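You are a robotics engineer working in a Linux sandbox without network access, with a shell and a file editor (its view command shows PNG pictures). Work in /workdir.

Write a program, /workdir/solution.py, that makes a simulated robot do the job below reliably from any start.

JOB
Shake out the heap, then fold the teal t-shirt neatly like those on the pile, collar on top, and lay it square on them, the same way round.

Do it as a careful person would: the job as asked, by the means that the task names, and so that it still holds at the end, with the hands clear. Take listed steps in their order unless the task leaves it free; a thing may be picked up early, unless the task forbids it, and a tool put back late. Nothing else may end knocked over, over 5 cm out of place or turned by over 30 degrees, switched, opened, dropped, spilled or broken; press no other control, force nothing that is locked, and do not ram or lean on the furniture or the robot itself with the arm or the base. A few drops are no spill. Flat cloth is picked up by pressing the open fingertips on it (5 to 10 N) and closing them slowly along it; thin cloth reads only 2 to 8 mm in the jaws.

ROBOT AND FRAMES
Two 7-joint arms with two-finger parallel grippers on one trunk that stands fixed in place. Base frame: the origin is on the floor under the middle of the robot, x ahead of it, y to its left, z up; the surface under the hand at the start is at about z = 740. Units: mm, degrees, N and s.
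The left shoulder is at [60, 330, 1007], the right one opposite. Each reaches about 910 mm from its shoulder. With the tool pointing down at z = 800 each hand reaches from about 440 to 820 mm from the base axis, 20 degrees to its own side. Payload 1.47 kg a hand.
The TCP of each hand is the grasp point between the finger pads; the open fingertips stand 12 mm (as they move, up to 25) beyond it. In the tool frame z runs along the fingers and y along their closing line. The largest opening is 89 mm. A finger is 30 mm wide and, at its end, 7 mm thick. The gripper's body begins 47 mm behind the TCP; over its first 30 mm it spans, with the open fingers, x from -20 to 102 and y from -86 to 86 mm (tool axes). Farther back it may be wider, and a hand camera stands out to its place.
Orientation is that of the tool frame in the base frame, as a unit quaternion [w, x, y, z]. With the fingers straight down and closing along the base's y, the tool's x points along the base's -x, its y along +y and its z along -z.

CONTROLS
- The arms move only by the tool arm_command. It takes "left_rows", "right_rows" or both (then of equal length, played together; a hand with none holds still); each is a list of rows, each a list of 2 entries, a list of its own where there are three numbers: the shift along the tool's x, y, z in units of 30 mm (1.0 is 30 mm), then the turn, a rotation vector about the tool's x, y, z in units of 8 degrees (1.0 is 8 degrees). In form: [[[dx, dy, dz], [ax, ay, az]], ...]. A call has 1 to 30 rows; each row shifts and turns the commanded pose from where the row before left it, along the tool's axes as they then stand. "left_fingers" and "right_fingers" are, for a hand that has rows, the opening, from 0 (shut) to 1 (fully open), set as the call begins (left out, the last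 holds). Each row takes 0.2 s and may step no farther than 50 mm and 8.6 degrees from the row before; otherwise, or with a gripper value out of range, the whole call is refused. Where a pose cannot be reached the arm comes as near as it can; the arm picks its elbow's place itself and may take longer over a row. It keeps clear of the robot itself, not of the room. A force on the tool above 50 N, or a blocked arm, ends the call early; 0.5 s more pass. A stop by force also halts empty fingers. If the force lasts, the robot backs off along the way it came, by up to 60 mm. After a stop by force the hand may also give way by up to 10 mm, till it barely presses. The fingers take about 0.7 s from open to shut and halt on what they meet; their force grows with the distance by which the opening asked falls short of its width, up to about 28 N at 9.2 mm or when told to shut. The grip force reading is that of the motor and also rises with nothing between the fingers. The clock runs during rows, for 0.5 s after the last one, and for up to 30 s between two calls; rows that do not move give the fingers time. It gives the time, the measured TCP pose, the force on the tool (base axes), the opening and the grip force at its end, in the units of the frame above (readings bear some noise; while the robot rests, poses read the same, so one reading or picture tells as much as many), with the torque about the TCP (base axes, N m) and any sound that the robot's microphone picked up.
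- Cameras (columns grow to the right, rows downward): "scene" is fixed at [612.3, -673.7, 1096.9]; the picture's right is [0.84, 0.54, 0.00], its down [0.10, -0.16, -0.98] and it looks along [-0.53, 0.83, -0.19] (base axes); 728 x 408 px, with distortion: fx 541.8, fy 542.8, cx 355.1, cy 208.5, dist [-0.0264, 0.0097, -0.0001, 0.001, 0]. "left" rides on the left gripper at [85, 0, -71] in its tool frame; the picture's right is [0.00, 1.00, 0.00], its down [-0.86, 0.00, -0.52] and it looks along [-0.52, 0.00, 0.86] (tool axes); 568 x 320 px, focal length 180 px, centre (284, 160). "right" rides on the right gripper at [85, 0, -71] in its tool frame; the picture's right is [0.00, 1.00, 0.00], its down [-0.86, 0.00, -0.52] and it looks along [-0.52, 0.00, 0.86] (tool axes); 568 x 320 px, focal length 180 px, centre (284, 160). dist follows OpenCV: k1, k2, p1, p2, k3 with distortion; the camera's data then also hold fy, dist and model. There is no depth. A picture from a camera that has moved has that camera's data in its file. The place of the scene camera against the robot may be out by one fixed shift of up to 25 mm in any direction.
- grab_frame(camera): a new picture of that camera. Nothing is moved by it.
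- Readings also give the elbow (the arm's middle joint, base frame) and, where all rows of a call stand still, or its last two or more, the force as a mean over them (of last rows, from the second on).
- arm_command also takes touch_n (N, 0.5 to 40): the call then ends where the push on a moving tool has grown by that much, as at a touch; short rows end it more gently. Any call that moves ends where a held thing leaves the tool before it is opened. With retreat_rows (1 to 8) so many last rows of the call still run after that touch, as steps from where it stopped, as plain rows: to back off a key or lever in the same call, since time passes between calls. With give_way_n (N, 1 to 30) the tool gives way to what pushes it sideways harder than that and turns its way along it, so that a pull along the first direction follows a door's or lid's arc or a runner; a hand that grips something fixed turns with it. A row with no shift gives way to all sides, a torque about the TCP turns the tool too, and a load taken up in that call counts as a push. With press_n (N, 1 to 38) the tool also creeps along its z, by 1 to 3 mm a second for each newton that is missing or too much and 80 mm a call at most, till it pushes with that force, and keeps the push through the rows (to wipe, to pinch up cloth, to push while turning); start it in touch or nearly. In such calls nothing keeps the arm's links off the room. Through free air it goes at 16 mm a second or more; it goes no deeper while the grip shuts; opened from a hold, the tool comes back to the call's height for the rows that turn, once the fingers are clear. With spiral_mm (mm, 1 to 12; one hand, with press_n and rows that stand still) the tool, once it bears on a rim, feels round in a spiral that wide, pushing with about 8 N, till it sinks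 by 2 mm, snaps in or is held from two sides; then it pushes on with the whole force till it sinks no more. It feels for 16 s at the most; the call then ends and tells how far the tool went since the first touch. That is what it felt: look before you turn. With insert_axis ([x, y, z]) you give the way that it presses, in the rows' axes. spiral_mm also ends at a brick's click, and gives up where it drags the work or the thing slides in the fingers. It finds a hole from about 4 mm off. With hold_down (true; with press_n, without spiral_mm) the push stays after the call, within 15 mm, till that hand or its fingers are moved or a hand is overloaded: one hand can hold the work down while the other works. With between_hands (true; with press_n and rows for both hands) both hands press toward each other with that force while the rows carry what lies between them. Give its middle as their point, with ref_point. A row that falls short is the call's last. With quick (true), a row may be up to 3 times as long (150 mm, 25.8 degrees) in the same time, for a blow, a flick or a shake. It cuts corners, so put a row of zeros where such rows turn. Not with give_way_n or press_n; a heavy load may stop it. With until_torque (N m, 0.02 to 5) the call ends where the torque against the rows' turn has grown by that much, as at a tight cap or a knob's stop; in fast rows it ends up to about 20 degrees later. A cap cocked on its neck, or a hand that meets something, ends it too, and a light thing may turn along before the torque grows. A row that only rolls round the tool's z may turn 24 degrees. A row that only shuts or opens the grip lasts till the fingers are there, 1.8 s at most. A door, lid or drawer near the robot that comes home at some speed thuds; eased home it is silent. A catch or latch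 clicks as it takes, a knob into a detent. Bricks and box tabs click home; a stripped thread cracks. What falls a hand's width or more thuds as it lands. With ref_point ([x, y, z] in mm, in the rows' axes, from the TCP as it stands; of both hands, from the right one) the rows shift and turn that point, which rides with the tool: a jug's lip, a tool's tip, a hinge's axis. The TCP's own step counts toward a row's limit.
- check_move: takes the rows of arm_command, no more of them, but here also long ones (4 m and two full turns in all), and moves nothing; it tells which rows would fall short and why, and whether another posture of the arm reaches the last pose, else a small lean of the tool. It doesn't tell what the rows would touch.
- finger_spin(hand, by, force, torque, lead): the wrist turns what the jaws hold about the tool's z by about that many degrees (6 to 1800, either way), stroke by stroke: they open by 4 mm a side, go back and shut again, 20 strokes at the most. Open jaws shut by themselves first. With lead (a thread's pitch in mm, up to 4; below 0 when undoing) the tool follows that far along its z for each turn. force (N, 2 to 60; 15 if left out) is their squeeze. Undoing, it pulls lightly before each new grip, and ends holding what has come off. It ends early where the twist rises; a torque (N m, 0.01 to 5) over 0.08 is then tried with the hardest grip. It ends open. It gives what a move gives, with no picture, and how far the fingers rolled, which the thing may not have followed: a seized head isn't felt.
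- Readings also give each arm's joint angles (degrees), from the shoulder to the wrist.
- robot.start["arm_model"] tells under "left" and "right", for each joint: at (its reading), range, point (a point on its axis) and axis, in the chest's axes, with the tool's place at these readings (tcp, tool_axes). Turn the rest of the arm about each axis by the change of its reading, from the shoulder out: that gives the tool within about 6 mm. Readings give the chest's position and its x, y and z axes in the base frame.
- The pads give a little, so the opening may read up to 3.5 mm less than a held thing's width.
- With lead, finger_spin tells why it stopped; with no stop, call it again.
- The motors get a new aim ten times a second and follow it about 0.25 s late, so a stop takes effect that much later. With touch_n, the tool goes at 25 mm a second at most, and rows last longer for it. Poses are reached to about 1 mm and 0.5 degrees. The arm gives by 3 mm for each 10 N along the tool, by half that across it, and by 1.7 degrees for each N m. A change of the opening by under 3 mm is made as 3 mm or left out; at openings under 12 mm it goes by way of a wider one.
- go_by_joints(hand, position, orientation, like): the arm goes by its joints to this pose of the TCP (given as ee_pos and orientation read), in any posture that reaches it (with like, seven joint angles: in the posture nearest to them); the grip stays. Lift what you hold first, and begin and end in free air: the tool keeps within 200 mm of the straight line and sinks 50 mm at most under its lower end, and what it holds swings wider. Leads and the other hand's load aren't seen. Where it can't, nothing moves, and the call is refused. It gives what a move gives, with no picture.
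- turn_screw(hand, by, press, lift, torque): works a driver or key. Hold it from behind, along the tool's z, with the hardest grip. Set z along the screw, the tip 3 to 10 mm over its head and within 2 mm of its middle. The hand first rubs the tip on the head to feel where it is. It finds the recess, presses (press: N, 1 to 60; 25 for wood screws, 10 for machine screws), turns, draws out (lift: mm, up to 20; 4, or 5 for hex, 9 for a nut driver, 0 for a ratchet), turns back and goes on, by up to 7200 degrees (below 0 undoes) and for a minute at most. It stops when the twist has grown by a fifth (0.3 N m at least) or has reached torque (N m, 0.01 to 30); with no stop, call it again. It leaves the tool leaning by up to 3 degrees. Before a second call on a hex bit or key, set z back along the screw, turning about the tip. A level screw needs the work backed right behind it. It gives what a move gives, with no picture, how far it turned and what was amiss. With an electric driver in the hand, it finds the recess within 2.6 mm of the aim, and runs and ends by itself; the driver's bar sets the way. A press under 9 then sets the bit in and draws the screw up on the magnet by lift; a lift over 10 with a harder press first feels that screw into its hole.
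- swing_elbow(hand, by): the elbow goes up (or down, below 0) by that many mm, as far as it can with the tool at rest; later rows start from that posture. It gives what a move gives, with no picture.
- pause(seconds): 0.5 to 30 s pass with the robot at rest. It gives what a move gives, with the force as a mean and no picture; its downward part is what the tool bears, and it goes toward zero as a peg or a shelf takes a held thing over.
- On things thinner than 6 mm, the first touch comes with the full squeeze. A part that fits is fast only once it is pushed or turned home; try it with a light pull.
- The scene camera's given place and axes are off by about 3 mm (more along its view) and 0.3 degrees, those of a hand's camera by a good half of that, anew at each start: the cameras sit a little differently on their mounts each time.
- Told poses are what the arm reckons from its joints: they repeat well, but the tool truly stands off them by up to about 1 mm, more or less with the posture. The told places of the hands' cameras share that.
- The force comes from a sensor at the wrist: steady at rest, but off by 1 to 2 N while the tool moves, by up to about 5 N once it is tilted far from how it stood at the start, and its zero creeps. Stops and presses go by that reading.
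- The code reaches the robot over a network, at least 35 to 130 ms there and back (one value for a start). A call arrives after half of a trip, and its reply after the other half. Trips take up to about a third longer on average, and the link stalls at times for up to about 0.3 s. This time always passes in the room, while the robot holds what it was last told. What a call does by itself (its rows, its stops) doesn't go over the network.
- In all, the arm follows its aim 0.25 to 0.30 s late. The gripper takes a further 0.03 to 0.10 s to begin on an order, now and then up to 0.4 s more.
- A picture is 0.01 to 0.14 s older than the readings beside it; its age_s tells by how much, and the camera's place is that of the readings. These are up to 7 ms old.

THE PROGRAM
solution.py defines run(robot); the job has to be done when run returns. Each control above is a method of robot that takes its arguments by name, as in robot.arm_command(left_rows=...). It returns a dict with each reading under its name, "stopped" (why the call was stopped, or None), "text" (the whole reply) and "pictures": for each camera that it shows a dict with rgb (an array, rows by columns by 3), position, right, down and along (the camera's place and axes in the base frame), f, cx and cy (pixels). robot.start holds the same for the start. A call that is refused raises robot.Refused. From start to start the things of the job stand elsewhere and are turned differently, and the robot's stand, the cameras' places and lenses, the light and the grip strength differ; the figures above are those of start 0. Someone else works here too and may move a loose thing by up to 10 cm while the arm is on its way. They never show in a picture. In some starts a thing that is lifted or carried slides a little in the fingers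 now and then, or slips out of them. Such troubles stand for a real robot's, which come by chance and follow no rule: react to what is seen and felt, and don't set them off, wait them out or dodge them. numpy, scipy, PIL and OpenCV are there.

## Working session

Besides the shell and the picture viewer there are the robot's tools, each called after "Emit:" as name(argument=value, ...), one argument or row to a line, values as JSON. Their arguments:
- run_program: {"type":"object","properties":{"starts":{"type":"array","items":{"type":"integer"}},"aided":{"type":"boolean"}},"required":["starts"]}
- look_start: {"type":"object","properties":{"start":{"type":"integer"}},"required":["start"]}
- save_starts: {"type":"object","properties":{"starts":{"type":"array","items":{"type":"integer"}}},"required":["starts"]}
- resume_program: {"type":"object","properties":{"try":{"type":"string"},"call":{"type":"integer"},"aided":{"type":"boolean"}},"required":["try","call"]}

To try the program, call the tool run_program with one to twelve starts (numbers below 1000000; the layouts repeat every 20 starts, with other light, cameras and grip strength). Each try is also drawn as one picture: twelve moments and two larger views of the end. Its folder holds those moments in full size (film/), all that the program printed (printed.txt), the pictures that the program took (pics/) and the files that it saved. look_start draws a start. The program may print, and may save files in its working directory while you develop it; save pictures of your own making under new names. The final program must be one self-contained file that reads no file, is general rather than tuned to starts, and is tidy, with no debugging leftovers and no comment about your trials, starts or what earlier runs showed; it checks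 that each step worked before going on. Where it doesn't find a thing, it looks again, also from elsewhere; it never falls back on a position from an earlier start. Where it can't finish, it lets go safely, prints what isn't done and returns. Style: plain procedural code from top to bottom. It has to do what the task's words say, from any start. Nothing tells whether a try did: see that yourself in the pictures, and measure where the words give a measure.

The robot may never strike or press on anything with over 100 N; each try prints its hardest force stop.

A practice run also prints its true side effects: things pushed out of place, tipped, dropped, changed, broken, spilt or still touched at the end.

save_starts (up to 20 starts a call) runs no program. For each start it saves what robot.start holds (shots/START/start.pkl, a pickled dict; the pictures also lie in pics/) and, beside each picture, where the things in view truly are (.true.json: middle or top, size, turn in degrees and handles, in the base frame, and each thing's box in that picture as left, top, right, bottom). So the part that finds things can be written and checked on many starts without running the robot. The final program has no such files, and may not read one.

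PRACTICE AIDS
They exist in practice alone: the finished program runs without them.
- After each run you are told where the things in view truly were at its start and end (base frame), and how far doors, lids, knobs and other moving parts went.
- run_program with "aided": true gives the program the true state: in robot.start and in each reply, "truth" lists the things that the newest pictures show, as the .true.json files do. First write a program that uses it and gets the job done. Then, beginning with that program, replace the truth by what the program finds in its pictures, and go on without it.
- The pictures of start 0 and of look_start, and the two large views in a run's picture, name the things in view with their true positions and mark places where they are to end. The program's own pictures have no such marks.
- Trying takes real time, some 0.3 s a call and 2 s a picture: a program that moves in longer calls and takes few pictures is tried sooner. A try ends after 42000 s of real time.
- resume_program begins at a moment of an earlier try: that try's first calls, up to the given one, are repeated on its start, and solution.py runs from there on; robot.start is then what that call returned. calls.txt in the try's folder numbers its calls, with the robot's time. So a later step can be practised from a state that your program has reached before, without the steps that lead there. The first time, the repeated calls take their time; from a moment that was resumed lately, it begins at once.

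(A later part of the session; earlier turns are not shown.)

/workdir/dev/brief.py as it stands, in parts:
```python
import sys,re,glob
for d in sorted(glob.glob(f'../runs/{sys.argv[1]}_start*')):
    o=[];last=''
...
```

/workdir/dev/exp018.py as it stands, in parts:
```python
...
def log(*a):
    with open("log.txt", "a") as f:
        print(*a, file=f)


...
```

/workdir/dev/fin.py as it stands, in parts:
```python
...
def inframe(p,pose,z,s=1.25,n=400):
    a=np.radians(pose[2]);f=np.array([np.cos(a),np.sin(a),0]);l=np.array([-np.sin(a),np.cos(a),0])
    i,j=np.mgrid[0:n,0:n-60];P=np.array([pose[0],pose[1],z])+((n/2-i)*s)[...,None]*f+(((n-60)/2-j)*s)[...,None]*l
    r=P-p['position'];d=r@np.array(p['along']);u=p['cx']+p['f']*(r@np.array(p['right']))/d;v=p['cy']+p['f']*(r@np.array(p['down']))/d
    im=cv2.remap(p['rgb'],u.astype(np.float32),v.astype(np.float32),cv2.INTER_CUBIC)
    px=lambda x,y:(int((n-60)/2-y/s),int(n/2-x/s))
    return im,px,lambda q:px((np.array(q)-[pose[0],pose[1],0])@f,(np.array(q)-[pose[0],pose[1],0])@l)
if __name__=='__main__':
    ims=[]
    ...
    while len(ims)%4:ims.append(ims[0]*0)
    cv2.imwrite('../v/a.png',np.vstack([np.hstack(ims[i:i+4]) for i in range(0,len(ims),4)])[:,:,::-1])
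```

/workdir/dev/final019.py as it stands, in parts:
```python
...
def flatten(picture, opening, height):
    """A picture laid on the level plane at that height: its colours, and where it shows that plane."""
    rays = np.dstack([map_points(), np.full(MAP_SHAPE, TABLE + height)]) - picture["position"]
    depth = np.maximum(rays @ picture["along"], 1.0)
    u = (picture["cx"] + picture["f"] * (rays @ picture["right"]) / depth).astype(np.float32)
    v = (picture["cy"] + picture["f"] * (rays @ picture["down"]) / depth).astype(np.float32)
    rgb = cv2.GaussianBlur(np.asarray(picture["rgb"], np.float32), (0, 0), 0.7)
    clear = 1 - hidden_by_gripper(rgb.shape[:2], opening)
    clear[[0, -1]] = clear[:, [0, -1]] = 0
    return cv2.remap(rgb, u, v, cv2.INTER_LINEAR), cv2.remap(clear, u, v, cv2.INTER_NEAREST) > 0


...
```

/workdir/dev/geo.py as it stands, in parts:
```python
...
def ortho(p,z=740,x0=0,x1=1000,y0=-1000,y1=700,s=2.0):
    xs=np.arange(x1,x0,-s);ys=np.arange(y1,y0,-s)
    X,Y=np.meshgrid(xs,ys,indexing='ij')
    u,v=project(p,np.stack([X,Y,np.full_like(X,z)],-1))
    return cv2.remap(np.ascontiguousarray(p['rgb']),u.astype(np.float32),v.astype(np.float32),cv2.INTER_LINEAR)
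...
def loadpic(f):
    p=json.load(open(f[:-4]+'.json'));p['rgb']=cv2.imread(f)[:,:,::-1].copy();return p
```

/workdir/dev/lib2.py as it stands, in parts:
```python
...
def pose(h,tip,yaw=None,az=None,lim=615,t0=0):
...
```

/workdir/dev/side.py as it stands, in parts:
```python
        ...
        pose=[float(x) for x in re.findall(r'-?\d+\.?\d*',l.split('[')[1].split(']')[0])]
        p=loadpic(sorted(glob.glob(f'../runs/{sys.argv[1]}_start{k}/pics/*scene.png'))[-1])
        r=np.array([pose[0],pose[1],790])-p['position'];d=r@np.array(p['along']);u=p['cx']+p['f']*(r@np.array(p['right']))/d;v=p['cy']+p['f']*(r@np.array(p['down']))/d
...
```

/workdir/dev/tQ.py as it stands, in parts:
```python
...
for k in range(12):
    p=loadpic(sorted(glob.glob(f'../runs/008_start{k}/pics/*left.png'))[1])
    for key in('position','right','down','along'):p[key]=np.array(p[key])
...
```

Emit:
run_program(
  starts=[1001,2002,3007,4010,5011,6016,7017,8018,9000,10008,11013,12003],
)

```text
start 1001: the program ran to its end; ended at 155 s after 80 calls; force stops 0; side effects: none; picture: runs/019_start1001/film.png
truly, at the start (base frame, mm): teal lab t-shirt middle [333.0, -112.0, 784.0], its own corners (two of the hem, then the upper outer ends) [[427.0, -104.0, 744.0], [323.0, -131.0, 742.0], [414.0, 13.0, 752.0], [402.0, -172.0, 741.0]], the middle of its top edge [224.0, -81.0, 745.0], 12% lying open; folded teal t-shirt middle [486.0, 238.0, 769.0], turned -90.0 degrees; folded teal t-shirt middle [503.0, 241.0, 749.0], turned -93.0 degrees
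truly, at the end (base frame, mm): teal lab t-shirt middle [463.0, 241.0, 790.0], its own corners (two of the hem, then the upper outer ends) [[570.0, 266.0, 791.0], [595.0, 174.0, 781.0], [519.0, 218.0, 780.0], [522.0, 194.0, 789.0]], the middle of its top edge [647.0, 244.0, 781.0], 30% lying open; folded teal t-shirt middle [486.0, 238.0, 769.0], turned -91.0 degrees; folded teal t-shirt middle [503.0, 241.0, 749.0], turned -93.0 degrees
The shirt lies folded on the pile.

start 2002: the program ran to its end; ended at 571 s after 303 calls; force stops 0; side effects: none; picture: runs/019_start2002/film.png
truly, at the start (base frame, mm): teal lab t-shirt middle [333.0, -112.0, 784.0], its own corners (two of the hem, then the upper outer ends) [[427.0, -104.0, 744.0], [323.0, -131.0, 742.0], [414.0, 13.0, 752.0], [402.0, -172.0, 741.0]], the middle of its top edge [224.0, -81.0, 745.0], 12% lying open; folded teal t-shirt middle [527.0, 200.0, 769.0], turned -82.0 degrees; folded teal t-shirt middle [541.0, 214.0, 749.0], turned -85.0 degrees
truly, at the end (base frame, mm): teal lab t-shirt middle [509.0, 198.0, 791.0], its own corners (two of the hem, then the upper outer ends) [[635.0, 240.0, 780.0], [640.0, 177.0, 781.0], [571.0, 199.0, 780.0], [582.0, 150.0, 799.0]], the middle of its top edge [691.0, 229.0, 781.0], 29% lying open
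Starting over: some of the shirt juts out
Not done: the shirt is not folded neatly on the pile; some of the shirt juts out

start 3007: the program ran to its end; ended at 152 s after 80 calls; force stops 0; side effects: none; picture: runs/019_start3007/film.png
truly, at the start (base frame, mm): teal lab t-shirt middle [334.0, -112.0, 784.0], its own corners (two of the hem, then the upper outer ends) [[427.0, -104.0, 744.0], [323.0, -131.0, 742.0], [414.0, 13.0, 752.0], [402.0, -172.0, 741.0]], the middle of its top edge [224.0, -81.0, 745.0], 12% lying open; folded teal t-shirt middle [535.0, 224.0, 769.0], turned -82.0 degrees; folded teal t-shirt middle [549.0, 239.0, 749.0], turned -84.0 degrees
truly, at the end (base frame, mm): teal lab t-shirt middle [515.0, 222.0, 792.0], its own corners (two of the hem, then the upper outer ends) [[631.0, 299.0, 791.0], [651.0, 199.0, 780.0], [560.0, 213.0, 780.0], [571.0, 193.0, 796.0]], the middle of its top edge [691.0, 243.0, 781.0], 28% lying open; folded teal t-shirt middle [535.0, 224.0, 769.0], turned -82.0 degrees; folded teal t-shirt middle [549.0, 239.0, 749.0], turned -84.0 degrees
The shirt lies folded on the pile.

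start 4010: the program ran to its end; ended at 381 s after 200 calls; force stops 0; side effects: none; picture: runs/019_start4010/film.png
truly, at the start (base frame, mm): teal lab t-shirt middle [334.0, -112.0, 784.0], its own corners (two of the hem, then the upper outer ends) [[427.0, -104.0, 744.0], [323.0, -131.0, 742.0], [414.0, 13.0, 752.0], [402.0, -172.0, 741.0]], the middle of its top edge [224.0, -81.0, 745.0], 12% lying open; folded teal t-shirt middle [552.0, 216.0, 769.0], turned -80.0 degrees; folded teal t-shirt middle [566.0, 231.0, 749.0], turned -83.0 degrees
truly, at the end (base frame, mm): teal lab t-shirt middle [529.0, 208.0, 792.0], its own corners (two of the hem, then the upper outer ends) [[639.0, 268.0, 790.0], [629.0, 203.0, 789.0], [597.0, 242.0, 780.0], [596.0, 175.0, 798.0]], the middle of its top edge [721.0, 252.0, 781.0], 30% lying open; folded teal t-shirt middle [552.0, 216.0, 769.0], turned -80.0 degrees; folded teal t-shirt middle [566.0, 231.0, 749.0], turned -83.0 degrees
The shirt lies folded on the pile.

start 5011: the program ran to its end; ended at 156 s after 80 calls; force stops 0; side effects: none; picture: runs/019_start5011/film.png
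truly, at the start (base frame, mm): teal lab t-shirt middle [333.0, -112.0, 784.0], its own corners (two of the hem, then the upper outer ends) [[427.0, -104.0, 744.0], [323.0, -131.0, 742.0], [414.0, 13.0, 752.0], [402.0, -172.0, 741.0]], the middle of its top edge [224.0, -81.0, 745.0], 12% lying open; folded teal t-shirt middle [546.0, 251.0, 769.0], turned -85.0 degrees; folded teal t-shirt middle [561.0, 261.0, 749.0], turned -88.0 degrees
truly, at the end (base frame, mm): teal lab t-shirt middle [526.0, 248.0, 793.0], its own corners (two of the hem, then the upper outer ends) [[638.0, 291.0, 781.0], [673.0, 217.0, 781.0], [579.0, 258.0, 780.0], [574.0, 210.0, 790.0]], the middle of its top edge [707.0, 270.0, 781.0], 28% lying open; folded teal t-shirt middle [546.0, 251.0, 769.0], turned -85.0 degrees; folded teal t-shirt middle [561.0, 261.0, 749.0], turned -88.0 degrees
The shirt lies folded on the pile.

start 6016: the program ran to its end; ended at 154 s after 80 calls; force stops 0; side effects: none; picture: runs/019_start6016/film.png
truly, at the start (base frame, mm): teal lab t-shirt middle [333.0, -112.0, 784.0], its own corners (two of the hem, then the upper outer ends) [[427.0, -104.0, 744.0], [323.0, -131.0, 742.0], [414.0, 13.0, 752.0], [402.0, -172.0, 741.0]], the middle of its top edge [224.0, -81.0, 745.0], 12% lying open; folded teal t-shirt middle [522.0, 274.0, 769.0], turned -89.0 degrees; folded teal t-shirt middle [539.0, 279.0, 749.0], turned -92.0 degrees
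truly, at the end (base frame, mm): teal lab t-shirt middle [509.0, 276.0, 791.0], its own corners (two of the hem, then the upper outer ends) [[593.0, 364.0, 795.0], [649.0, 224.0, 781.0], [542.0, 259.0, 780.0], [585.0, 249.0, 788.0]], the middle of its top edge [689.0, 271.0, 781.0], 29% lying open; folded teal t-shirt middle [522.0, 275.0, 769.0], turned -89.0 degrees; folded teal t-shirt middle [539.0, 279.0, 749.0], turned -92.0 degrees
The shirt lies folded on the pile.

start 7017: the program ran to its end; ended at 155 s after 80 calls; force stops 0; side effects: none; picture: runs/019_start7017/film.png
truly, at the start (base frame, mm): teal lab t-shirt middle [334.0, -112.0, 784.0], its own corners (two of the hem, then the upper outer ends) [[427.0, -104.0, 744.0], [323.0, -131.0, 742.0], [414.0, 13.0, 752.0], [402.0, -172.0, 741.0]], the middle of its top edge [224.0, -81.0, 745.0], 12% lying open; folded teal t-shirt middle [494.0, 275.0, 769.0], turned -79.0 degrees; folded teal t-shirt middle [508.0, 290.0, 749.0], turned -82.0 degrees
truly, at the end (base frame, mm): teal lab t-shirt middle [472.0, 275.0, 791.0], its own corners (two of the hem, then the upper outer ends) [[586.0, 325.0, 781.0], [591.0, 252.0, 784.0], [524.0, 279.0, 780.0], [539.0, 239.0, 790.0]], the middle of its top edge [657.0, 313.0, 781.0], 29% lying open; folded teal t-shirt middle [494.0, 275.0, 769.0], turned -80.0 degrees; folded teal t-shirt middle [508.0, 290.0, 749.0], turned -82.0 degrees
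The shirt lies folded on the pile.

start 8018: the program ran to its end; ended at 151 s after 80 calls; force stops 0; side effects: none; picture: runs/019_start8018/film.png
truly, at the start (base frame, mm): teal lab t-shirt middle [333.0, -112.0, 784.0], its own corners (two of the hem, then the upper outer ends) [[427.0, -104.0, 744.0], [323.0, -131.0, 742.0], [414.0, 13.0, 752.0], [402.0, -172.0, 741.0]], the middle of its top edge [224.0, -81.0, 745.0], 12% lying open; folded teal t-shirt middle [449.0, 273.0, 769.0], turned -82.0 degrees; folded teal t-shirt middle [464.0, 287.0, 749.0], turned -85.0 degrees
truly, at the end (base frame, mm): teal lab t-shirt middle [430.0, 276.0, 791.0], its own corners (two of the hem, then the upper outer ends) [[541.0, 336.0, 786.0], [570.0, 250.0, 780.0], [472.0, 292.0, 780.0], [491.0, 244.0, 796.0]], the middle of its top edge [611.0, 296.0, 781.0], 29% lying open; folded teal t-shirt middle [449.0, 273.0, 769.0], turned -82.0 degrees; folded teal t-shirt middle [464.0, 287.0, 749.0], turned -85.0 degrees
The shirt lies folded on the pile.

start 9000: the program ran to its end; ended at 157 s after 80 calls; force stops 0; side effects: none; picture: runs/019_start9000/film.png
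truly, at the start (base frame, mm): teal lab t-shirt middle [317.0, -67.0, 784.0], its own corners (two of the hem, then the upper outer ends) [[223.0, -75.0, 744.0], [327.0, -49.0, 742.0], [237.0, -193.0, 752.0], [248.0, -8.0, 741.0]], the middle of its top edge [426.0, -99.0, 745.0], 12% lying open; folded teal t-shirt middle [507.0, 243.0, 769.0], turned -72.0 degrees; folded teal t-shirt middle [518.0, 251.0, 749.0], turned -75.0 degrees
truly, at the end (base frame, mm): teal lab t-shirt middle [487.0, 241.0, 792.0], its own corners (two of the hem, then the upper outer ends) [[598.0, 317.0, 781.0], [607.0, 246.0, 788.0], [544.0, 265.0, 780.0], [552.0, 219.0, 801.0]], the middle of its top edge [662.0, 298.0, 781.0], 29% lying open; folded teal t-shirt middle [507.0, 243.0, 769.0], turned -72.0 degrees; folded teal t-shirt middle [518.0, 251.0, 749.0], turned -75.0 degrees
The shirt lies folded on the pile.

start 10008: the program ran to its end; ended at 153 s after 80 calls; force stops 0; side effects: none; picture: runs/019_start10008/film.png
truly, at the start (base frame, mm): teal lab t-shirt middle [317.0, -67.0, 784.0], its own corners (two of the hem, then the upper outer ends) [[223.0, -75.0, 744.0], [327.0, -49.0, 742.0], [237.0, -193.0, 752.0], [248.0, -8.0, 741.0]], the middle of its top edge [426.0, -99.0, 745.0], 12% lying open; folded teal t-shirt middle [474.0, 264.0, 769.0], turned -76.0 degrees; folded teal t-shirt middle [487.0, 276.0, 749.0], turned -79.0 degrees
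truly, at the end (base frame, mm): teal lab t-shirt middle [453.0, 258.0, 791.0], its own corners (two of the hem, then the upper outer ends) [[559.0, 323.0, 780.0], [571.0, 254.0, 791.0], [518.0, 272.0, 780.0], [511.0, 224.0, 793.0]], the middle of its top edge [636.0, 302.0, 781.0], 29% lying open; folded teal t-shirt middle [474.0, 264.0, 769.0], turned -76.0 degrees; folded teal t-shirt middle [487.0, 276.0, 749.0], turned -79.0 degrees
The shirt lies folded on the pile.

start 11013: the program ran to its end; ended at 157 s after 80 calls; force stops 0; side effects: none; picture: runs/019_start11013/film.png
truly, at the start (base frame, mm): teal lab t-shirt middle [317.0, -67.0, 784.0], its own corners (two of the hem, then the upper outer ends) [[223.0, -75.0, 744.0], [327.0, -49.0, 742.0], [237.0, -193.0, 752.0], [248.0, -8.0, 741.0]], the middle of its top edge [426.0, -99.0, 745.0], 12% lying open; folded teal t-shirt middle [433.0, 231.0, 769.0], turned -103.0 degrees; folded teal t-shirt middle [448.0, 235.0, 749.0], turned -106.0 degrees
truly, at the end (base frame, mm): teal lab t-shirt middle [417.0, 233.0, 791.0], its own corners (two of the hem, then the upper outer ends) [[546.0, 238.0, 781.0], [506.0, 153.0, 784.0], [477.0, 209.0, 780.0], [459.0, 167.0, 795.0]], the middle of its top edge [604.0, 199.0, 781.0], 30% lying open; folded teal t-shirt middle [433.0, 231.0, 769.0], turned -103.0 degrees; folded teal t-shirt middle [448.0, 235.0, 749.0], turned -106.0 degrees
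The shirt lies folded on the pile.

start 12003: the program ran to its end; ended at 159 s after 80 calls; force stops 0; side effects: none; picture: runs/019_start12003/film.png
truly, at the start (base frame, mm): teal lab t-shirt middle [317.0, -67.0, 784.0], its own corners (two of the hem, then the upper outer ends) [[223.0, -75.0, 744.0], [327.0, -49.0, 742.0], [237.0, -193.0, 752.0], [248.0, -8.0, 741.0]], the middle of its top edge [426.0, -99.0, 745.0], 12% lying open; folded teal t-shirt middle [489.0, 261.0, 769.0], turned -74.0 degrees; folded teal t-shirt middle [501.0, 271.0, 749.0], turned -77.0 degrees
truly, at the end (base frame, mm): teal lab t-shirt middle [467.0, 257.0, 790.0], its own corners (two of the hem, then the upper outer ends) [[584.0, 311.0, 783.0], [610.0, 235.0, 781.0], [519.0, 274.0, 780.0], [529.0, 215.0, 791.0]], the middle of its top edge [644.0, 316.0, 781.0], 30% lying open; folded teal t-shirt middle [490.0, 261.0, 769.0], turned -74.0 degrees; folded teal t-shirt middle [501.0, 271.0, 749.0], turned -77.0 degrees
The shirt lies folded on the pile.
```

```bash
cd /workdir; cd dev; cat > fin2.py <<'E'
"""fin2.py run [starts]: overhead pictures over the pile of unaided runs, in the true pile frame"""
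from geo import *
import glob,sys
from fin import inframe
def pile(k):
    t=json.load(open(f'../shots/{k%20}/pics/000_left.true.json'))['things'];t=[x for x in t if x['name'].startswith('folded')][0]
    return [t['centre'][0],t['centre'][1],t['yaw']+90]
def finals(d,pose):
    for f in sorted(glob.glob(d+'/pics/*left.png')):
        p=loadpic(f)
        if np.hypot(p['position'][0]-pose[0],p['position'][1]-pose[1])<70 and 1150<p['position'][2]<1200 and p['along'][2]<-.9:yield f,p
if __name__=='__main__':
    ims=[]
    for d in sorted(glob.glob(f'../runs/{sys.argv[1]}_start*'),key=lambda d:int(d.split('start')[1])):
        k=int(d.split('start')[1]);pose=pile(k)
        if len(sys.argv)>2 and str(k) not in sys.argv[2].split(','):continue
        for f,p in finals(d,pose):
            im,px,w=inframe(p,pose,797,1.25,380);im=np.clip(im*(110/np.median(im[150:250,120:220,1])),0,255).astype(np.uint8)
            cv2.rectangle(im,px(186,143),px(-186,-143),(255,255,0),1);cv2.putText(im,f'{k} '+f.split('/')[-1][:3],(3,14),0,.5,(255,255,0),1);ims.append(im)
    while len(ims)%5:ims.append(ims[0]*0)
    cv2.imwrite('../v/a.png',np.vstack([np.hstack(ims[i:i+5]) for i in range(0,len(ims),5)])[:,:,::-1])
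E
python3 fin2.py 019; ls ../runs/019_start2002 ../runs/019_start2002/pics | head -80
```

```text
../runs/019_start2002:
calls.txt
film
film.png
pics
printed.txt
solution.py

../runs/019_start2002/pics:
000_left.json
000_left.png
000_right.json
000_right.png
000_scene.json
000_scene.png
004_left.json
004_left.png
005_right.json
005_right.png
007_right.json
007_right.png
019_left.json
019_left.png
038_left.json
038_left.png
039_right.json
039_right.png
059_left.json
059_left.png
060_right.json
060_right.png
078_left.json
078_left.png
079_right.json
079_right.png
103_left.json
103_left.png
106_left.json
106_left.png
107_right.json
107_right.png
127_left.json
127_left.png
128_right.json
128_right.png
130_right.json
130_right.png
141_left.json
141_left.png
156_left.json
156_left.png
157_right.json
157_right.png
168_left.json
168_left.png
184_left.json
184_left.png
185_right.json
185_right.png
195_left.json
195_left.png
210_left.json
210_left.png
211_right.json
211_right.png
221_left.json
221_left.png
237_left.json
237_left.png
238_right.json
238_right.png
248_left.json
248_left.png
263_left.json
263_left.png
264_right.json
264_right.png
274_left.json
274_left.png
289_left.jsonTraceback (most recent call last):
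  File "/workdir/dev/fin2.py", line 21, in <module>
    cv2.imwrite('../v/a.png',np.vstack([np.hstack(ims[i:i+5]) for i in range(0,len(ims),5)])[:,:,::-1])
                             ~~~~~~~~~^^^^^^^^^^^^^^^^^^^^^^^^^^^^^^^^^^^^^^^^^^^^^^^^^^^^^^
    return _nx.concatenate(arrs, 0, dtype=dtype, casting=casting)
           ~~~~~~~~~~~~~~~^^^^^^^^^^^^^^^^^^^^^^^^^^^^^^^^^^^^^^^
ValueError: need at least one array to concatenate
```

View /workdir/v/a.png

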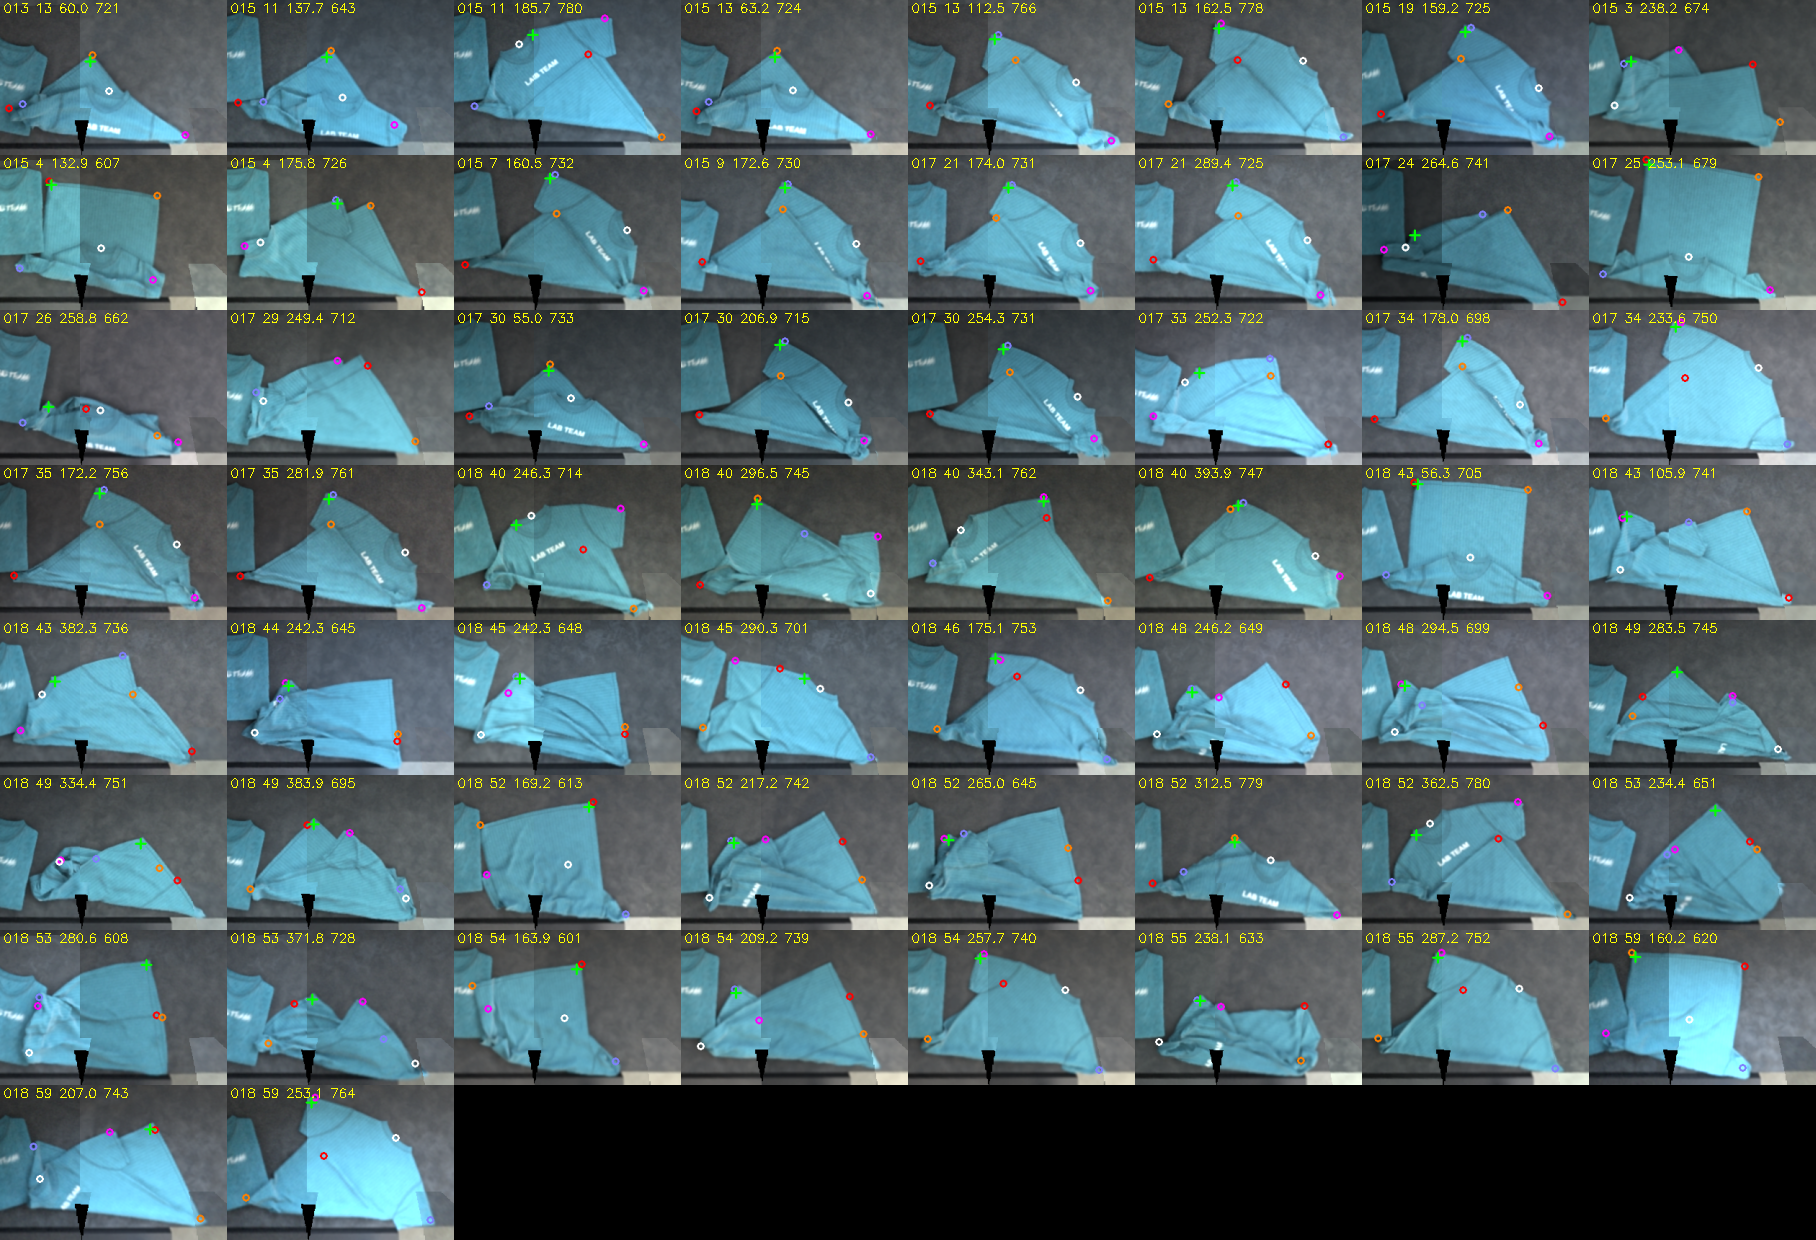

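```bash
cd /workdir/dev; cat ../runs/019_start2002/pics/103_left.json | head -c 600; echo; sed -i 's/<70 and 1150<p\[.position.\]\[2\]<1200/<70 and 1120<p["position"][2]<1225/' fin2.py; python3 fin2.py 019; cp ../v/a.png ../v/fin019.png
```

```text
{"position": [529.4, 203.7, 1205.5], "right": [0.1222, -0.9925, 0.0016], "down": [-0.9547, -0.1171, 0.2737], "along": [-0.2714, -0.035, -0.9618], "f": 180.2, "cx": 284.0, "cy": 160.0, "age_s": 0.047}
```

View /workdir/v/fin019.png

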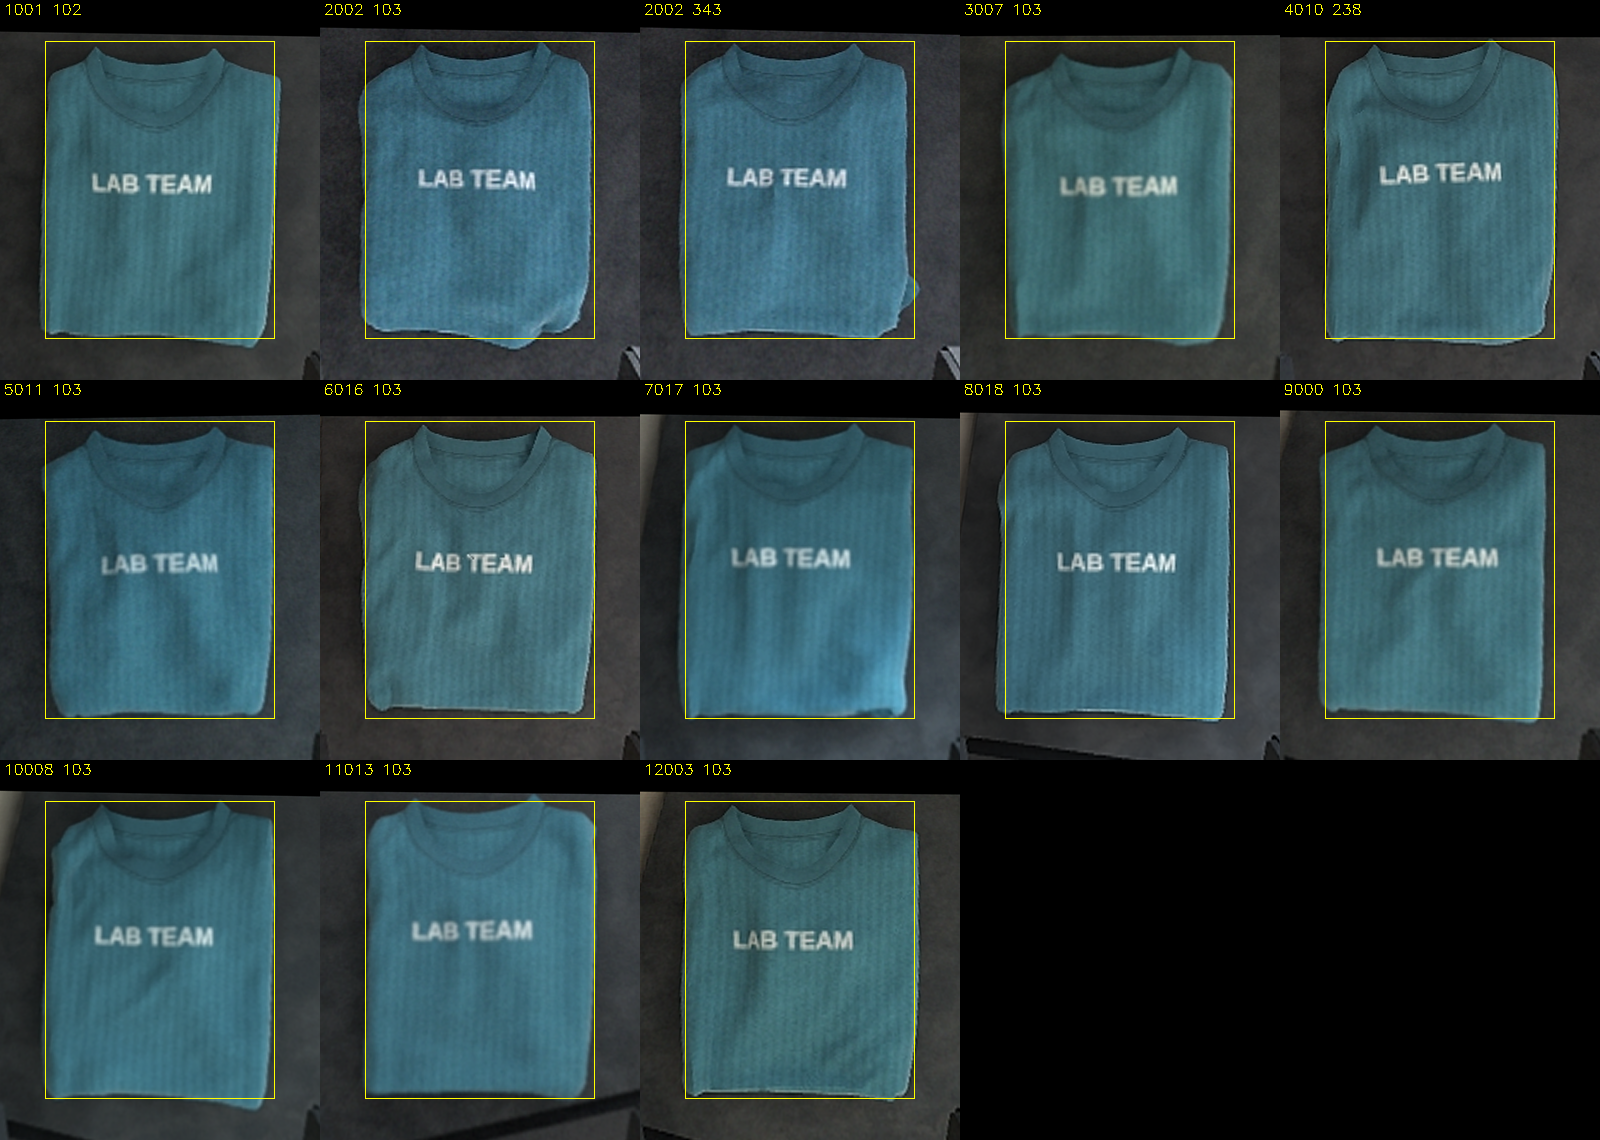

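```bash
cd /workdir/dev; cat > meas.py <<'E'
"""meas.py run: outline of the last lay against the true pile box"""
from fin2 import *
for d in sorted(glob.glob(f'../runs/{sys.argv[1]}_start*'),key=lambda d:int(d.split('start')[1])):
    k=int(d.split('start')[1]);pose=pile(k)
    for f,p in finals(d,pose):
        im,px,w=inframe(p,pose,797,1.0,500);r,g,b=np.log(cv2.GaussianBlur(im.astype(np.float32),(0,0),1.5)+4).transpose(2,0,1)
        m=cv2.morphologyEx(((2*g-r-b>.2)&(g-r>.23)).astype(np.uint8),cv2.MORPH_OPEN,np.ones((5,5),np.uint8))
        c=max(cv2.findContours(m,cv2.RETR_EXTERNAL,cv2.CHAIN_APPROX_NONE)[0],key=cv2.contourArea);m=cv2.drawContours(m*0,[c],-1,1,-1)
        i,j=np.nonzero(m);X,Y=250-i,220-j
        def jut(u,v,lo,hi):
            t=np.arange(lo,hi,3);e=np.array([v[u==x].max() for x in t]);return e.max()-np.median(e)
        j3=[jut(X,Y,-150,125),jut(X,-Y,-150,125),jut(Y,-X,-110,110)]
        print(k,f.split('/')[-1][:3],'size',X.max()-X.min(),Y.max()-Y.min(),'edges off: far',X.max()-186,'near',-X.min()-186,'left',Y.max()-143,'right',-Y.min()-143,'jut L/R/near',np.round(j3).astype(int),'fill %.2f'%(m.sum()/(np.ptp(X)*np.ptp(Y))))
E
python3 meas.py 019
cat > seq2.py <<'E'
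"""seq2.py run starts: every survey of an unaided run"""
from geo import *
import glob,sys
ims=[];s=4.0
for k in sys.argv[2].split(','):
    d=f'../runs/{sys.argv[1]}_start{k}/pics'
    for f in sorted(glob.glob(d+'/*left.png'))[2:]:
        n=int(f.split('/')[-1][:3]);g=f'{d}/{n+1:03d}_right.png'
        if not glob.glob(g):continue
        a,b=(ortho(loadpic(x),744,150,800,-680,260,s) for x in (f,g));c=int((260+80)/s);a[:,c:]=b[:,c:]
        a=np.clip(a*1.35,0,255).astype(np.uint8);cv2.putText(a,f'{k} {n}',(3,12),0,.45,(255,255,0),1);ims.append(a)
while len(ims)%7:ims.append(ims[0]*0)
cv2.imwrite('../v/a.png',np.vstack([np.hstack(ims[i:i+7]) for i in range(0,len(ims),7)])[:,:,::-1])
E
python3 seq2.py 019 2002,4010; cp ../v/a.png ../v/s19.png
```

```text
1001 102 size 374 301 edges off: far -9 near 11 left 7 right 8 jut L/R/near [ 2  8 13] fill 0.89
2002 103 size 381 287 edges off: far -3 near 12 left 7 right -6 jut L/R/near [ 3  2 22] fill 0.88
2002 343 size 365 296 edges off: far -6 near -1 left 8 right 2 jut L/R/near [ 4 15  9] fill 0.88
3007 103 size 371 287 edges off: far -9 near 8 left 5 right -4 jut L/R/near [ 5  2 11] fill 0.90
4010 238 size 378 290 edges off: far 2 near 4 left 1 right 3 jut L/R/near [3 4 4] fill 0.91
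5011 103 size 366 292 edges off: far -7 near 1 left 6 right 0 jut L/R/near [6 2 4] fill 0.91
6016 103 size 356 291 edges off: far -7 near -9 left 4 right 1 jut L/R/near [3 4 5] fill 0.91
7017 103 size 368 298 edges off: far -3 near -1 left 12 right 0 jut L/R/near [4 4 2] fill 0.92
8018 103 size 366 290 edges off: far -9 near 3 left 11 right -7 jut L/R/near [3 3 9] fill 0.91
9000 103 size 373 284 edges off: far -4 near 5 left 9 right -11 jut L/R/near [ 2  3 13] fill 0.91
10008 103 size 388 296 edges off: far 1 near 15 left 8 right 2 jut L/R/near [ 5  4 15] fill 0.88
11013 103 size 378 292 edges off: far 7 near -1 left 4 right 2 jut L/R/near [5 3 5] fill 0.92
12003 103 size 369 299 edges off: far -4 near 1 left 7 right 6 jut L/R/near [4 1 9] fill 0.91
```

View /workdir/v/s19.png

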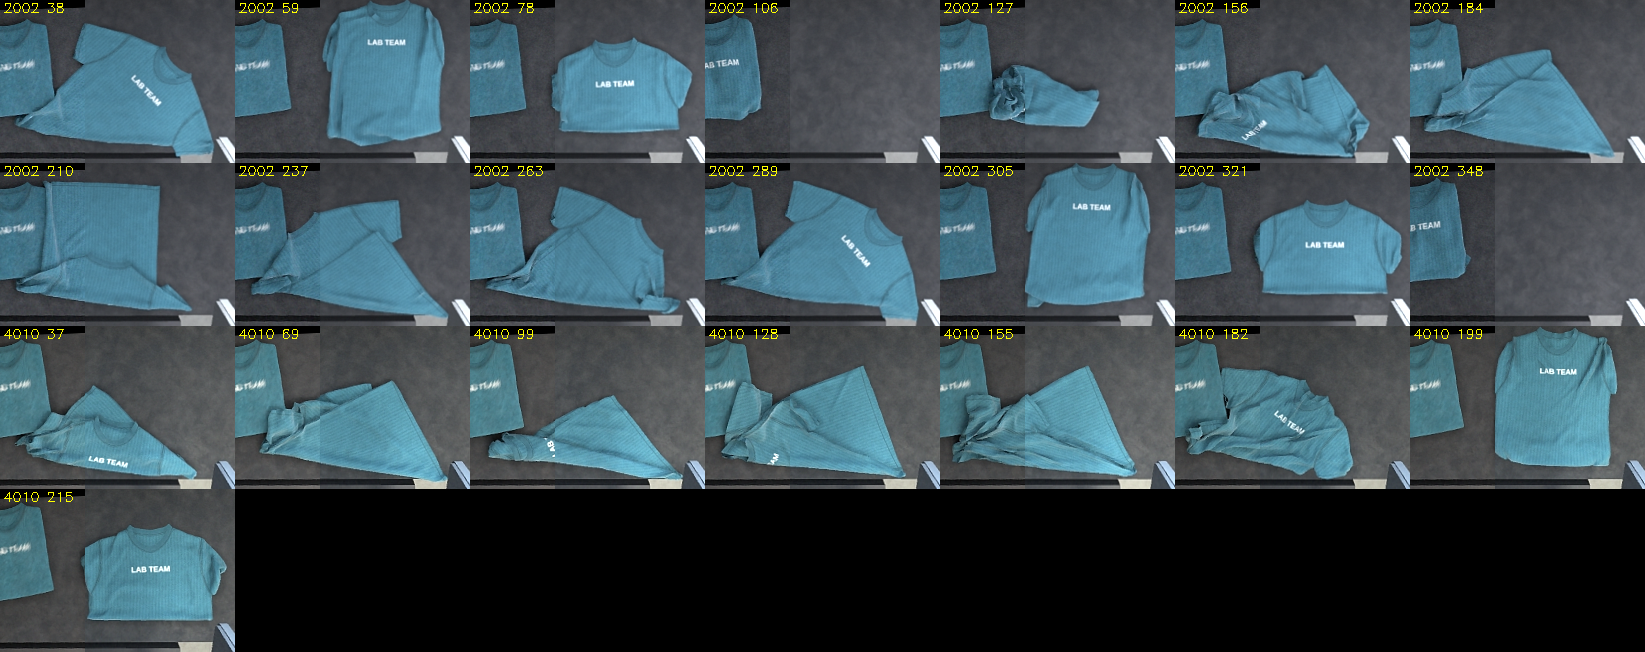

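```bash
cd /workdir/dev; for k in 3 5 6 17; do echo == $k; awk '/fold_sides_onto_pile/{p=1} p' ../runs/015_start$k/log.txt | grep -E "TRUTH|NOTE.*laid|pat_flat|^#.*run" | sed -E 's/.*"centre": \[([^]]*)\].*"top_z": ([0-9.]*).*/   centre \1 top \2/' | cut -c1-110 | head -16; done; awk '/pat_flat/{p=1} p' ../runs/018_start44/log.txt | head -40 | cut -c1-150; grep -h -B1 "NOTE.* halved" -B8 ../runs/018_start4[45]/log.txt | grep TRUTH | sed -E 's/.*"centre": \[([^]]*)\].*"top_z": ([0-9.]*).*"lies_open": ([0-9.]*).*/halved: centre \1 top \2 open \3/'
```

```text
== 3
#56 t=123.1 w=4505 _run_code/fold_sides_onto_pile n=8 
#57 t=128.1 w=4788 _run_code/fold_sides_onto_pile n=18 
   centre 466.0, 273.0, 1078.0 top 1266.0
#59 t=132.7 w=5117 _run_code/fold_sides_onto_pile n=19 
#61 t=135.7 w=5300 _run_code/fold_sides_onto_pile n=2 
   centre 469.0, 256.0, 792.0 top 831.0
#64 t=137.2 w=5330 fold_sides_onto_pile/pat_flat n=3 
#65 t=139.2 w=5458 fold_sides_onto_pile/pat_flat n=4 
#66 t=140.4 w=5532 fold_sides_onto_pile/pat_flat n=3 
   centre 469.0, 257.0, 792.0 top 831.0
#69 t=143.4 w=5604 fold_sides_onto_pile/pat_flat n=6 
#70 t=145.4 w=5727 fold_sides_onto_pile/pat_flat n=4 
#71 t=146.7 w=5802 fold_sides_onto_pile/pat_flat n=3 
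   centre 469.0, 256.0, 791.0 top 820.0
#74 t=148.0 w=5815 _run_code/fold_sides_onto_pile n=2 
#75 t=149.4 w=5820 _run_code/fold_sides_onto_pile n=3 
== 5
#56 t=122.1 w=4907 _run_code/fold_sides_onto_pile n=8 
#57 t=127.1 w=5198 _run_code/fold_sides_onto_pile n=18 
   centre 522.0, 268.0, 1077.0 top 1266.0
#59 t=131.8 w=5525 _run_code/fold_sides_onto_pile n=19 
#61 t=133.9 w=5670 _run_code/fold_sides_onto_pile n=2 
   centre 512.0, 246.0, 792.0 top 820.0
#64 t=135.4 w=5714 fold_sides_onto_pile/pat_flat n=3 
#65 t=137.2 w=5819 fold_sides_onto_pile/pat_flat n=4 
#66 t=138.5 w=5887 fold_sides_onto_pile/pat_flat n=3 
#69 t=140.6 w=5930 fold_sides_onto_pile/pat_flat n=6 
#70 t=142.5 w=6157 fold_sides_onto_pile/pat_flat n=4 
#71 t=143.7 w=6280 fold_sides_onto_pile/pat_flat n=3 
   centre 512.0, 246.0, 791.0 top 815.0
#74 t=145.6 w=6291 _run_code/fold_sides_onto_pile n=2 
#75 t=147.7 w=6300 _run_code/fold_sides_onto_pile n=3 
#76 t=149.7 w=6307 _run_code/check_on_pile n=3 
== 6
#56 t=125.2 w=4835 _run_code/fold_sides_onto_pile n=8 
#57 t=130.0 w=5102 _run_code/fold_sides_onto_pile n=17 
   centre 493.0, 237.0, 1082.0 top 1263.0
#59 t=134.4 w=5418 _run_code/fold_sides_onto_pile n=19 
#61 t=136.6 w=5547 _run_code/fold_sides_onto_pile n=2 
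   centre 488.0, 217.0, 793.0 top 827.0
#64 t=138.1 w=5602 fold_sides_onto_pile/pat_flat n=3 
#65 t=140.1 w=5715 fold_sides_onto_pile/pat_flat n=4 
#66 t=141.5 w=5795 fold_sides_onto_pile/pat_flat n=3 
   centre 488.0, 217.0, 793.0 top 827.0
#69 t=143.4 w=5818 fold_sides_onto_pile/pat_flat n=6 
#70 t=145.5 w=6016 fold_sides_onto_pile/pat_flat n=4 
#71 t=147.4 w=6141 fold_sides_onto_pile/pat_flat n=3 
   centre 488.0, 217.0, 792.0 top 820.0
#74 t=149.4 w=6149 _run_code/fold_sides_onto_pile n=2 
#75 t=150.6 w=6153 _run_code/fold_sides_onto_pile n=3 
== 17
#56 t=119.5 w=4575 _run_code/fold_sides_onto_pile n=8 
#57 t=124.5 w=4865 _run_code/fold_sides_onto_pile n=18 
   centre 464.0, 289.0, 1085.0 top 1267.0
#59 t=129.2 w=5197 _run_code/fold_sides_onto_pile n=19 
#61 t=132.2 w=5408 _run_code/fold_sides_onto_pile n=2 
   centre 467.0, 271.0, 793.0 top 822.0
#64 t=133.7 w=5442 fold_sides_onto_pile/pat_flat n=3 
#65 t=136.2 w=5624 fold_sides_onto_pile/pat_flat n=4 
#66 t=138.2 w=5702 fold_sides_onto_pile/pat_flat n=3 
#69 t=140.1 w=5722 fold_sides_onto_pile/pat_flat n=6 
#70 t=142.1 w=5831 fold_sides_onto_pile/pat_flat n=4 
#71 t=143.4 w=5912 fold_sides_onto_pile/pat_flat n=3 
   centre 467.0, 272.0, 792.0 top 817.0
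#74 t=144.7 w=5919 _run_code/fold_sides_onto_pile n=2 
#75 t=145.9 w=5923 _run_code/fold_sides_onto_pile n=3 
#76 t=147.2 w=5927 _run_code/check_on_pile n=3 
#74 t=146.6 w=6152 _run_code/pat_flat n=3 
     l [593.7, 342.7, 845.1] err [-0.  0.  0.] F [-0.2, 0.1, 0.2] op 25.8 J [0, 20, -1, 112, 0, 48, 1] ey 332
     r [381.9, 320.0, 839.2] err [0. 0. 1.] F [-0.8, -0.6, 0.5] op 26.2 J [54, 42, 6, 97, -45, -2, 99] ey -137
#75 t=148.7 w=6274 _run_code/pat_flat n=4 
     l [594.6, 341.8, 812.3] err [ 1. -1.  3.] F [-1.7, 0.4, 6.7] op 26.2 J [0, 24, -1, 113, 1, 43, 0] ey 332
     r [383.3, 319.1, 807.3] err [ 2. -1.  4.] F [-0.1, -3.0, 5.2] op 27.7 J [59, 46, -1, 96, -44, -6, 102] ey -119
#76 t=149.9 w=6370 _run_code/pat_flat n=3 
     l [593.2, 342.9, 885.9] err [-1.  0. -4.] F [0.0, 0.8, -0.4] op 25.8 J [0, 17, -1, 109, 0, 54, 1] ey 332
     r [380.6, 319.8, 877.4] err [-1.  0. -6.] F [-0.6, -1.1, 0.1] op 26.2 J [48, 38, 14, 98, -45, 5, 97] ey -157
#77 t=151.9 w=6396 _run_code/pat_flat n=6 
     l [604.0, 106.2, 845.7] err [ 1. -1.  1.] F [0.1, 0.3, -0.3] op 25.8 J [17, 30, 6, 97, -3, 53, 27] ey 268
     r [394.8, 94.8, 844.5] err [0. 1. 1.] F [-0.4, -0.3, 0.3] op 26.2 J [13, 20, 39, 124, -24, 29, 66] ey -267
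#78 t=154.0 w=6508 _run_code/pat_flat n=4 
     l [603.3, 107.3, 812.9] err [0. 1. 3.] F [-1.3, 0.7, 5.0] op 26.2 J [18, 33, 5, 98, -4, 49, 27] ey 263
     r [395.1, 94.8, 810.9] err [0. 1. 2.] F [-0.4, 0.0, 4.1] op 26.2 J [17, 24, 34, 124, -30, 24, 71] ey -257
#79 t=155.3 w=6645 _run_code/pat_flat n=3 
     l [602.4, 107.4, 886.5] err [-1.  1. -3.] F [-0.2, 0.0, -0.4] op 25.8 J [18, 27, 6, 95, -3, 59, 27] ey 271
     r [394.7, 93.5, 886.3] err [ 0. -1. -3.] F [-0.1, -0.4, -0.1] op 26.2 J [10, 14, 42, 122, -17, 34, 61] ey -275
#80 t=157.2 w=6650 _run_code/pat_flat n=2 
     l [602.9, 125.5, 1013.6] err [ 0.  1. -1.] F [-0.4, 0.3, -0.1] op 25.8 J [16, 21, 6, 83, -2, 76, 24] ey 283
     r [394.5, 111.4, 1013.1] err [ 1.  0. -1.] F [-0.2, -0.1, 0.0] op 26.2 J [8, 4, 46, 111, -4, 50, 53] ey -284
#81 t=158.6 w=6653 _run_code/pat_flat n=3 
     r [379.2, -120.5, 1064.1] err [-1. -0. -0.] F [-0.3, -0.1, 0.2] op 26.2 J [3, -21, 25, 120, 9, 79, -9] ey -311
#82 t=159.9 w=6656 _run_code/check_on_pile n=3 
     l [488.5, 222.1, 1112.9] err [ 1.  2. -1.] F [-0.5, 0.6, -1.0] op 88.9 J [13, -18, 3, 116, -4, 68, 18] ey 337
     r [451.6, -330.7, 1249.4] err [-1. -1.  1.] F [0.1, 0.2, 0.0] op 88.9 J [-11, -23, 7, 97, 4, 88, -3] ey -311
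#83 pic left
   TRUTH {"centre": [531.0, 221.0, 792.0], "corners": [[366.0, 347.0, 801.0], [369.0, 99.0, 796.0], [714.0, 89.0, 788.0], [695.0, 364.0, 785.0]], "top
NOTE 159.9 laid [551.1 222.8   2.2]
#84 pic scene
NOTE 159.9 print [5.7 0.8] 0.25
NOTE 159.9 edge 90.0 [141 141 141 141 141 144 147 141 144 144 147 144 147 147 147 147 147 144 141 141 138]
NOTE 159.9 edge -90.0 [129 132 132 132 132 132 135 138 138 138 138 138 141 141 141 138 138 135 138 138 138]
NOTE 159.9 edge 180.0 [159 183 186 186 186 186 183 186 183 183 183 186 180 180 183 180 183 183 180 186 186]
NOTE 159.9 edge 0.0 [156 162 165 168 177 174 171 165 162 162 162 165 165 168 171 177 168 159 156 150 144]
NOTE 159.9 done
NOTE 159.9 setback forced at done
#85 t=161.4 w=6662 survey/go_to_lookout n=0 
     l [434.5, 192.4, 1233.0] err [0. 0. 0.] F [-0.3, 0.3, 0.3] op 88.9 J [19, -21, 1, 98, 0, 88, 20] ey 347
     r [451.3, -329.7, 1249.1] err [0. 0. 0.] F [-0.3, 0.2, 0.1] op 88.9 J [-11, -23, 7, 97, 4, 88, -3] ey -311
halved: centre 443.0, -332.0, 749.0 top 788.0 open 0.51
halved: centre 438.0, -337.0, 748.0 top 778.0 open 0.5
halved: centre 439.0, -344.0, 749.0 top 777.0 open 0.48
halved: centre 442.0, -331.0, 749.0 top 781.0 open 0.49
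```

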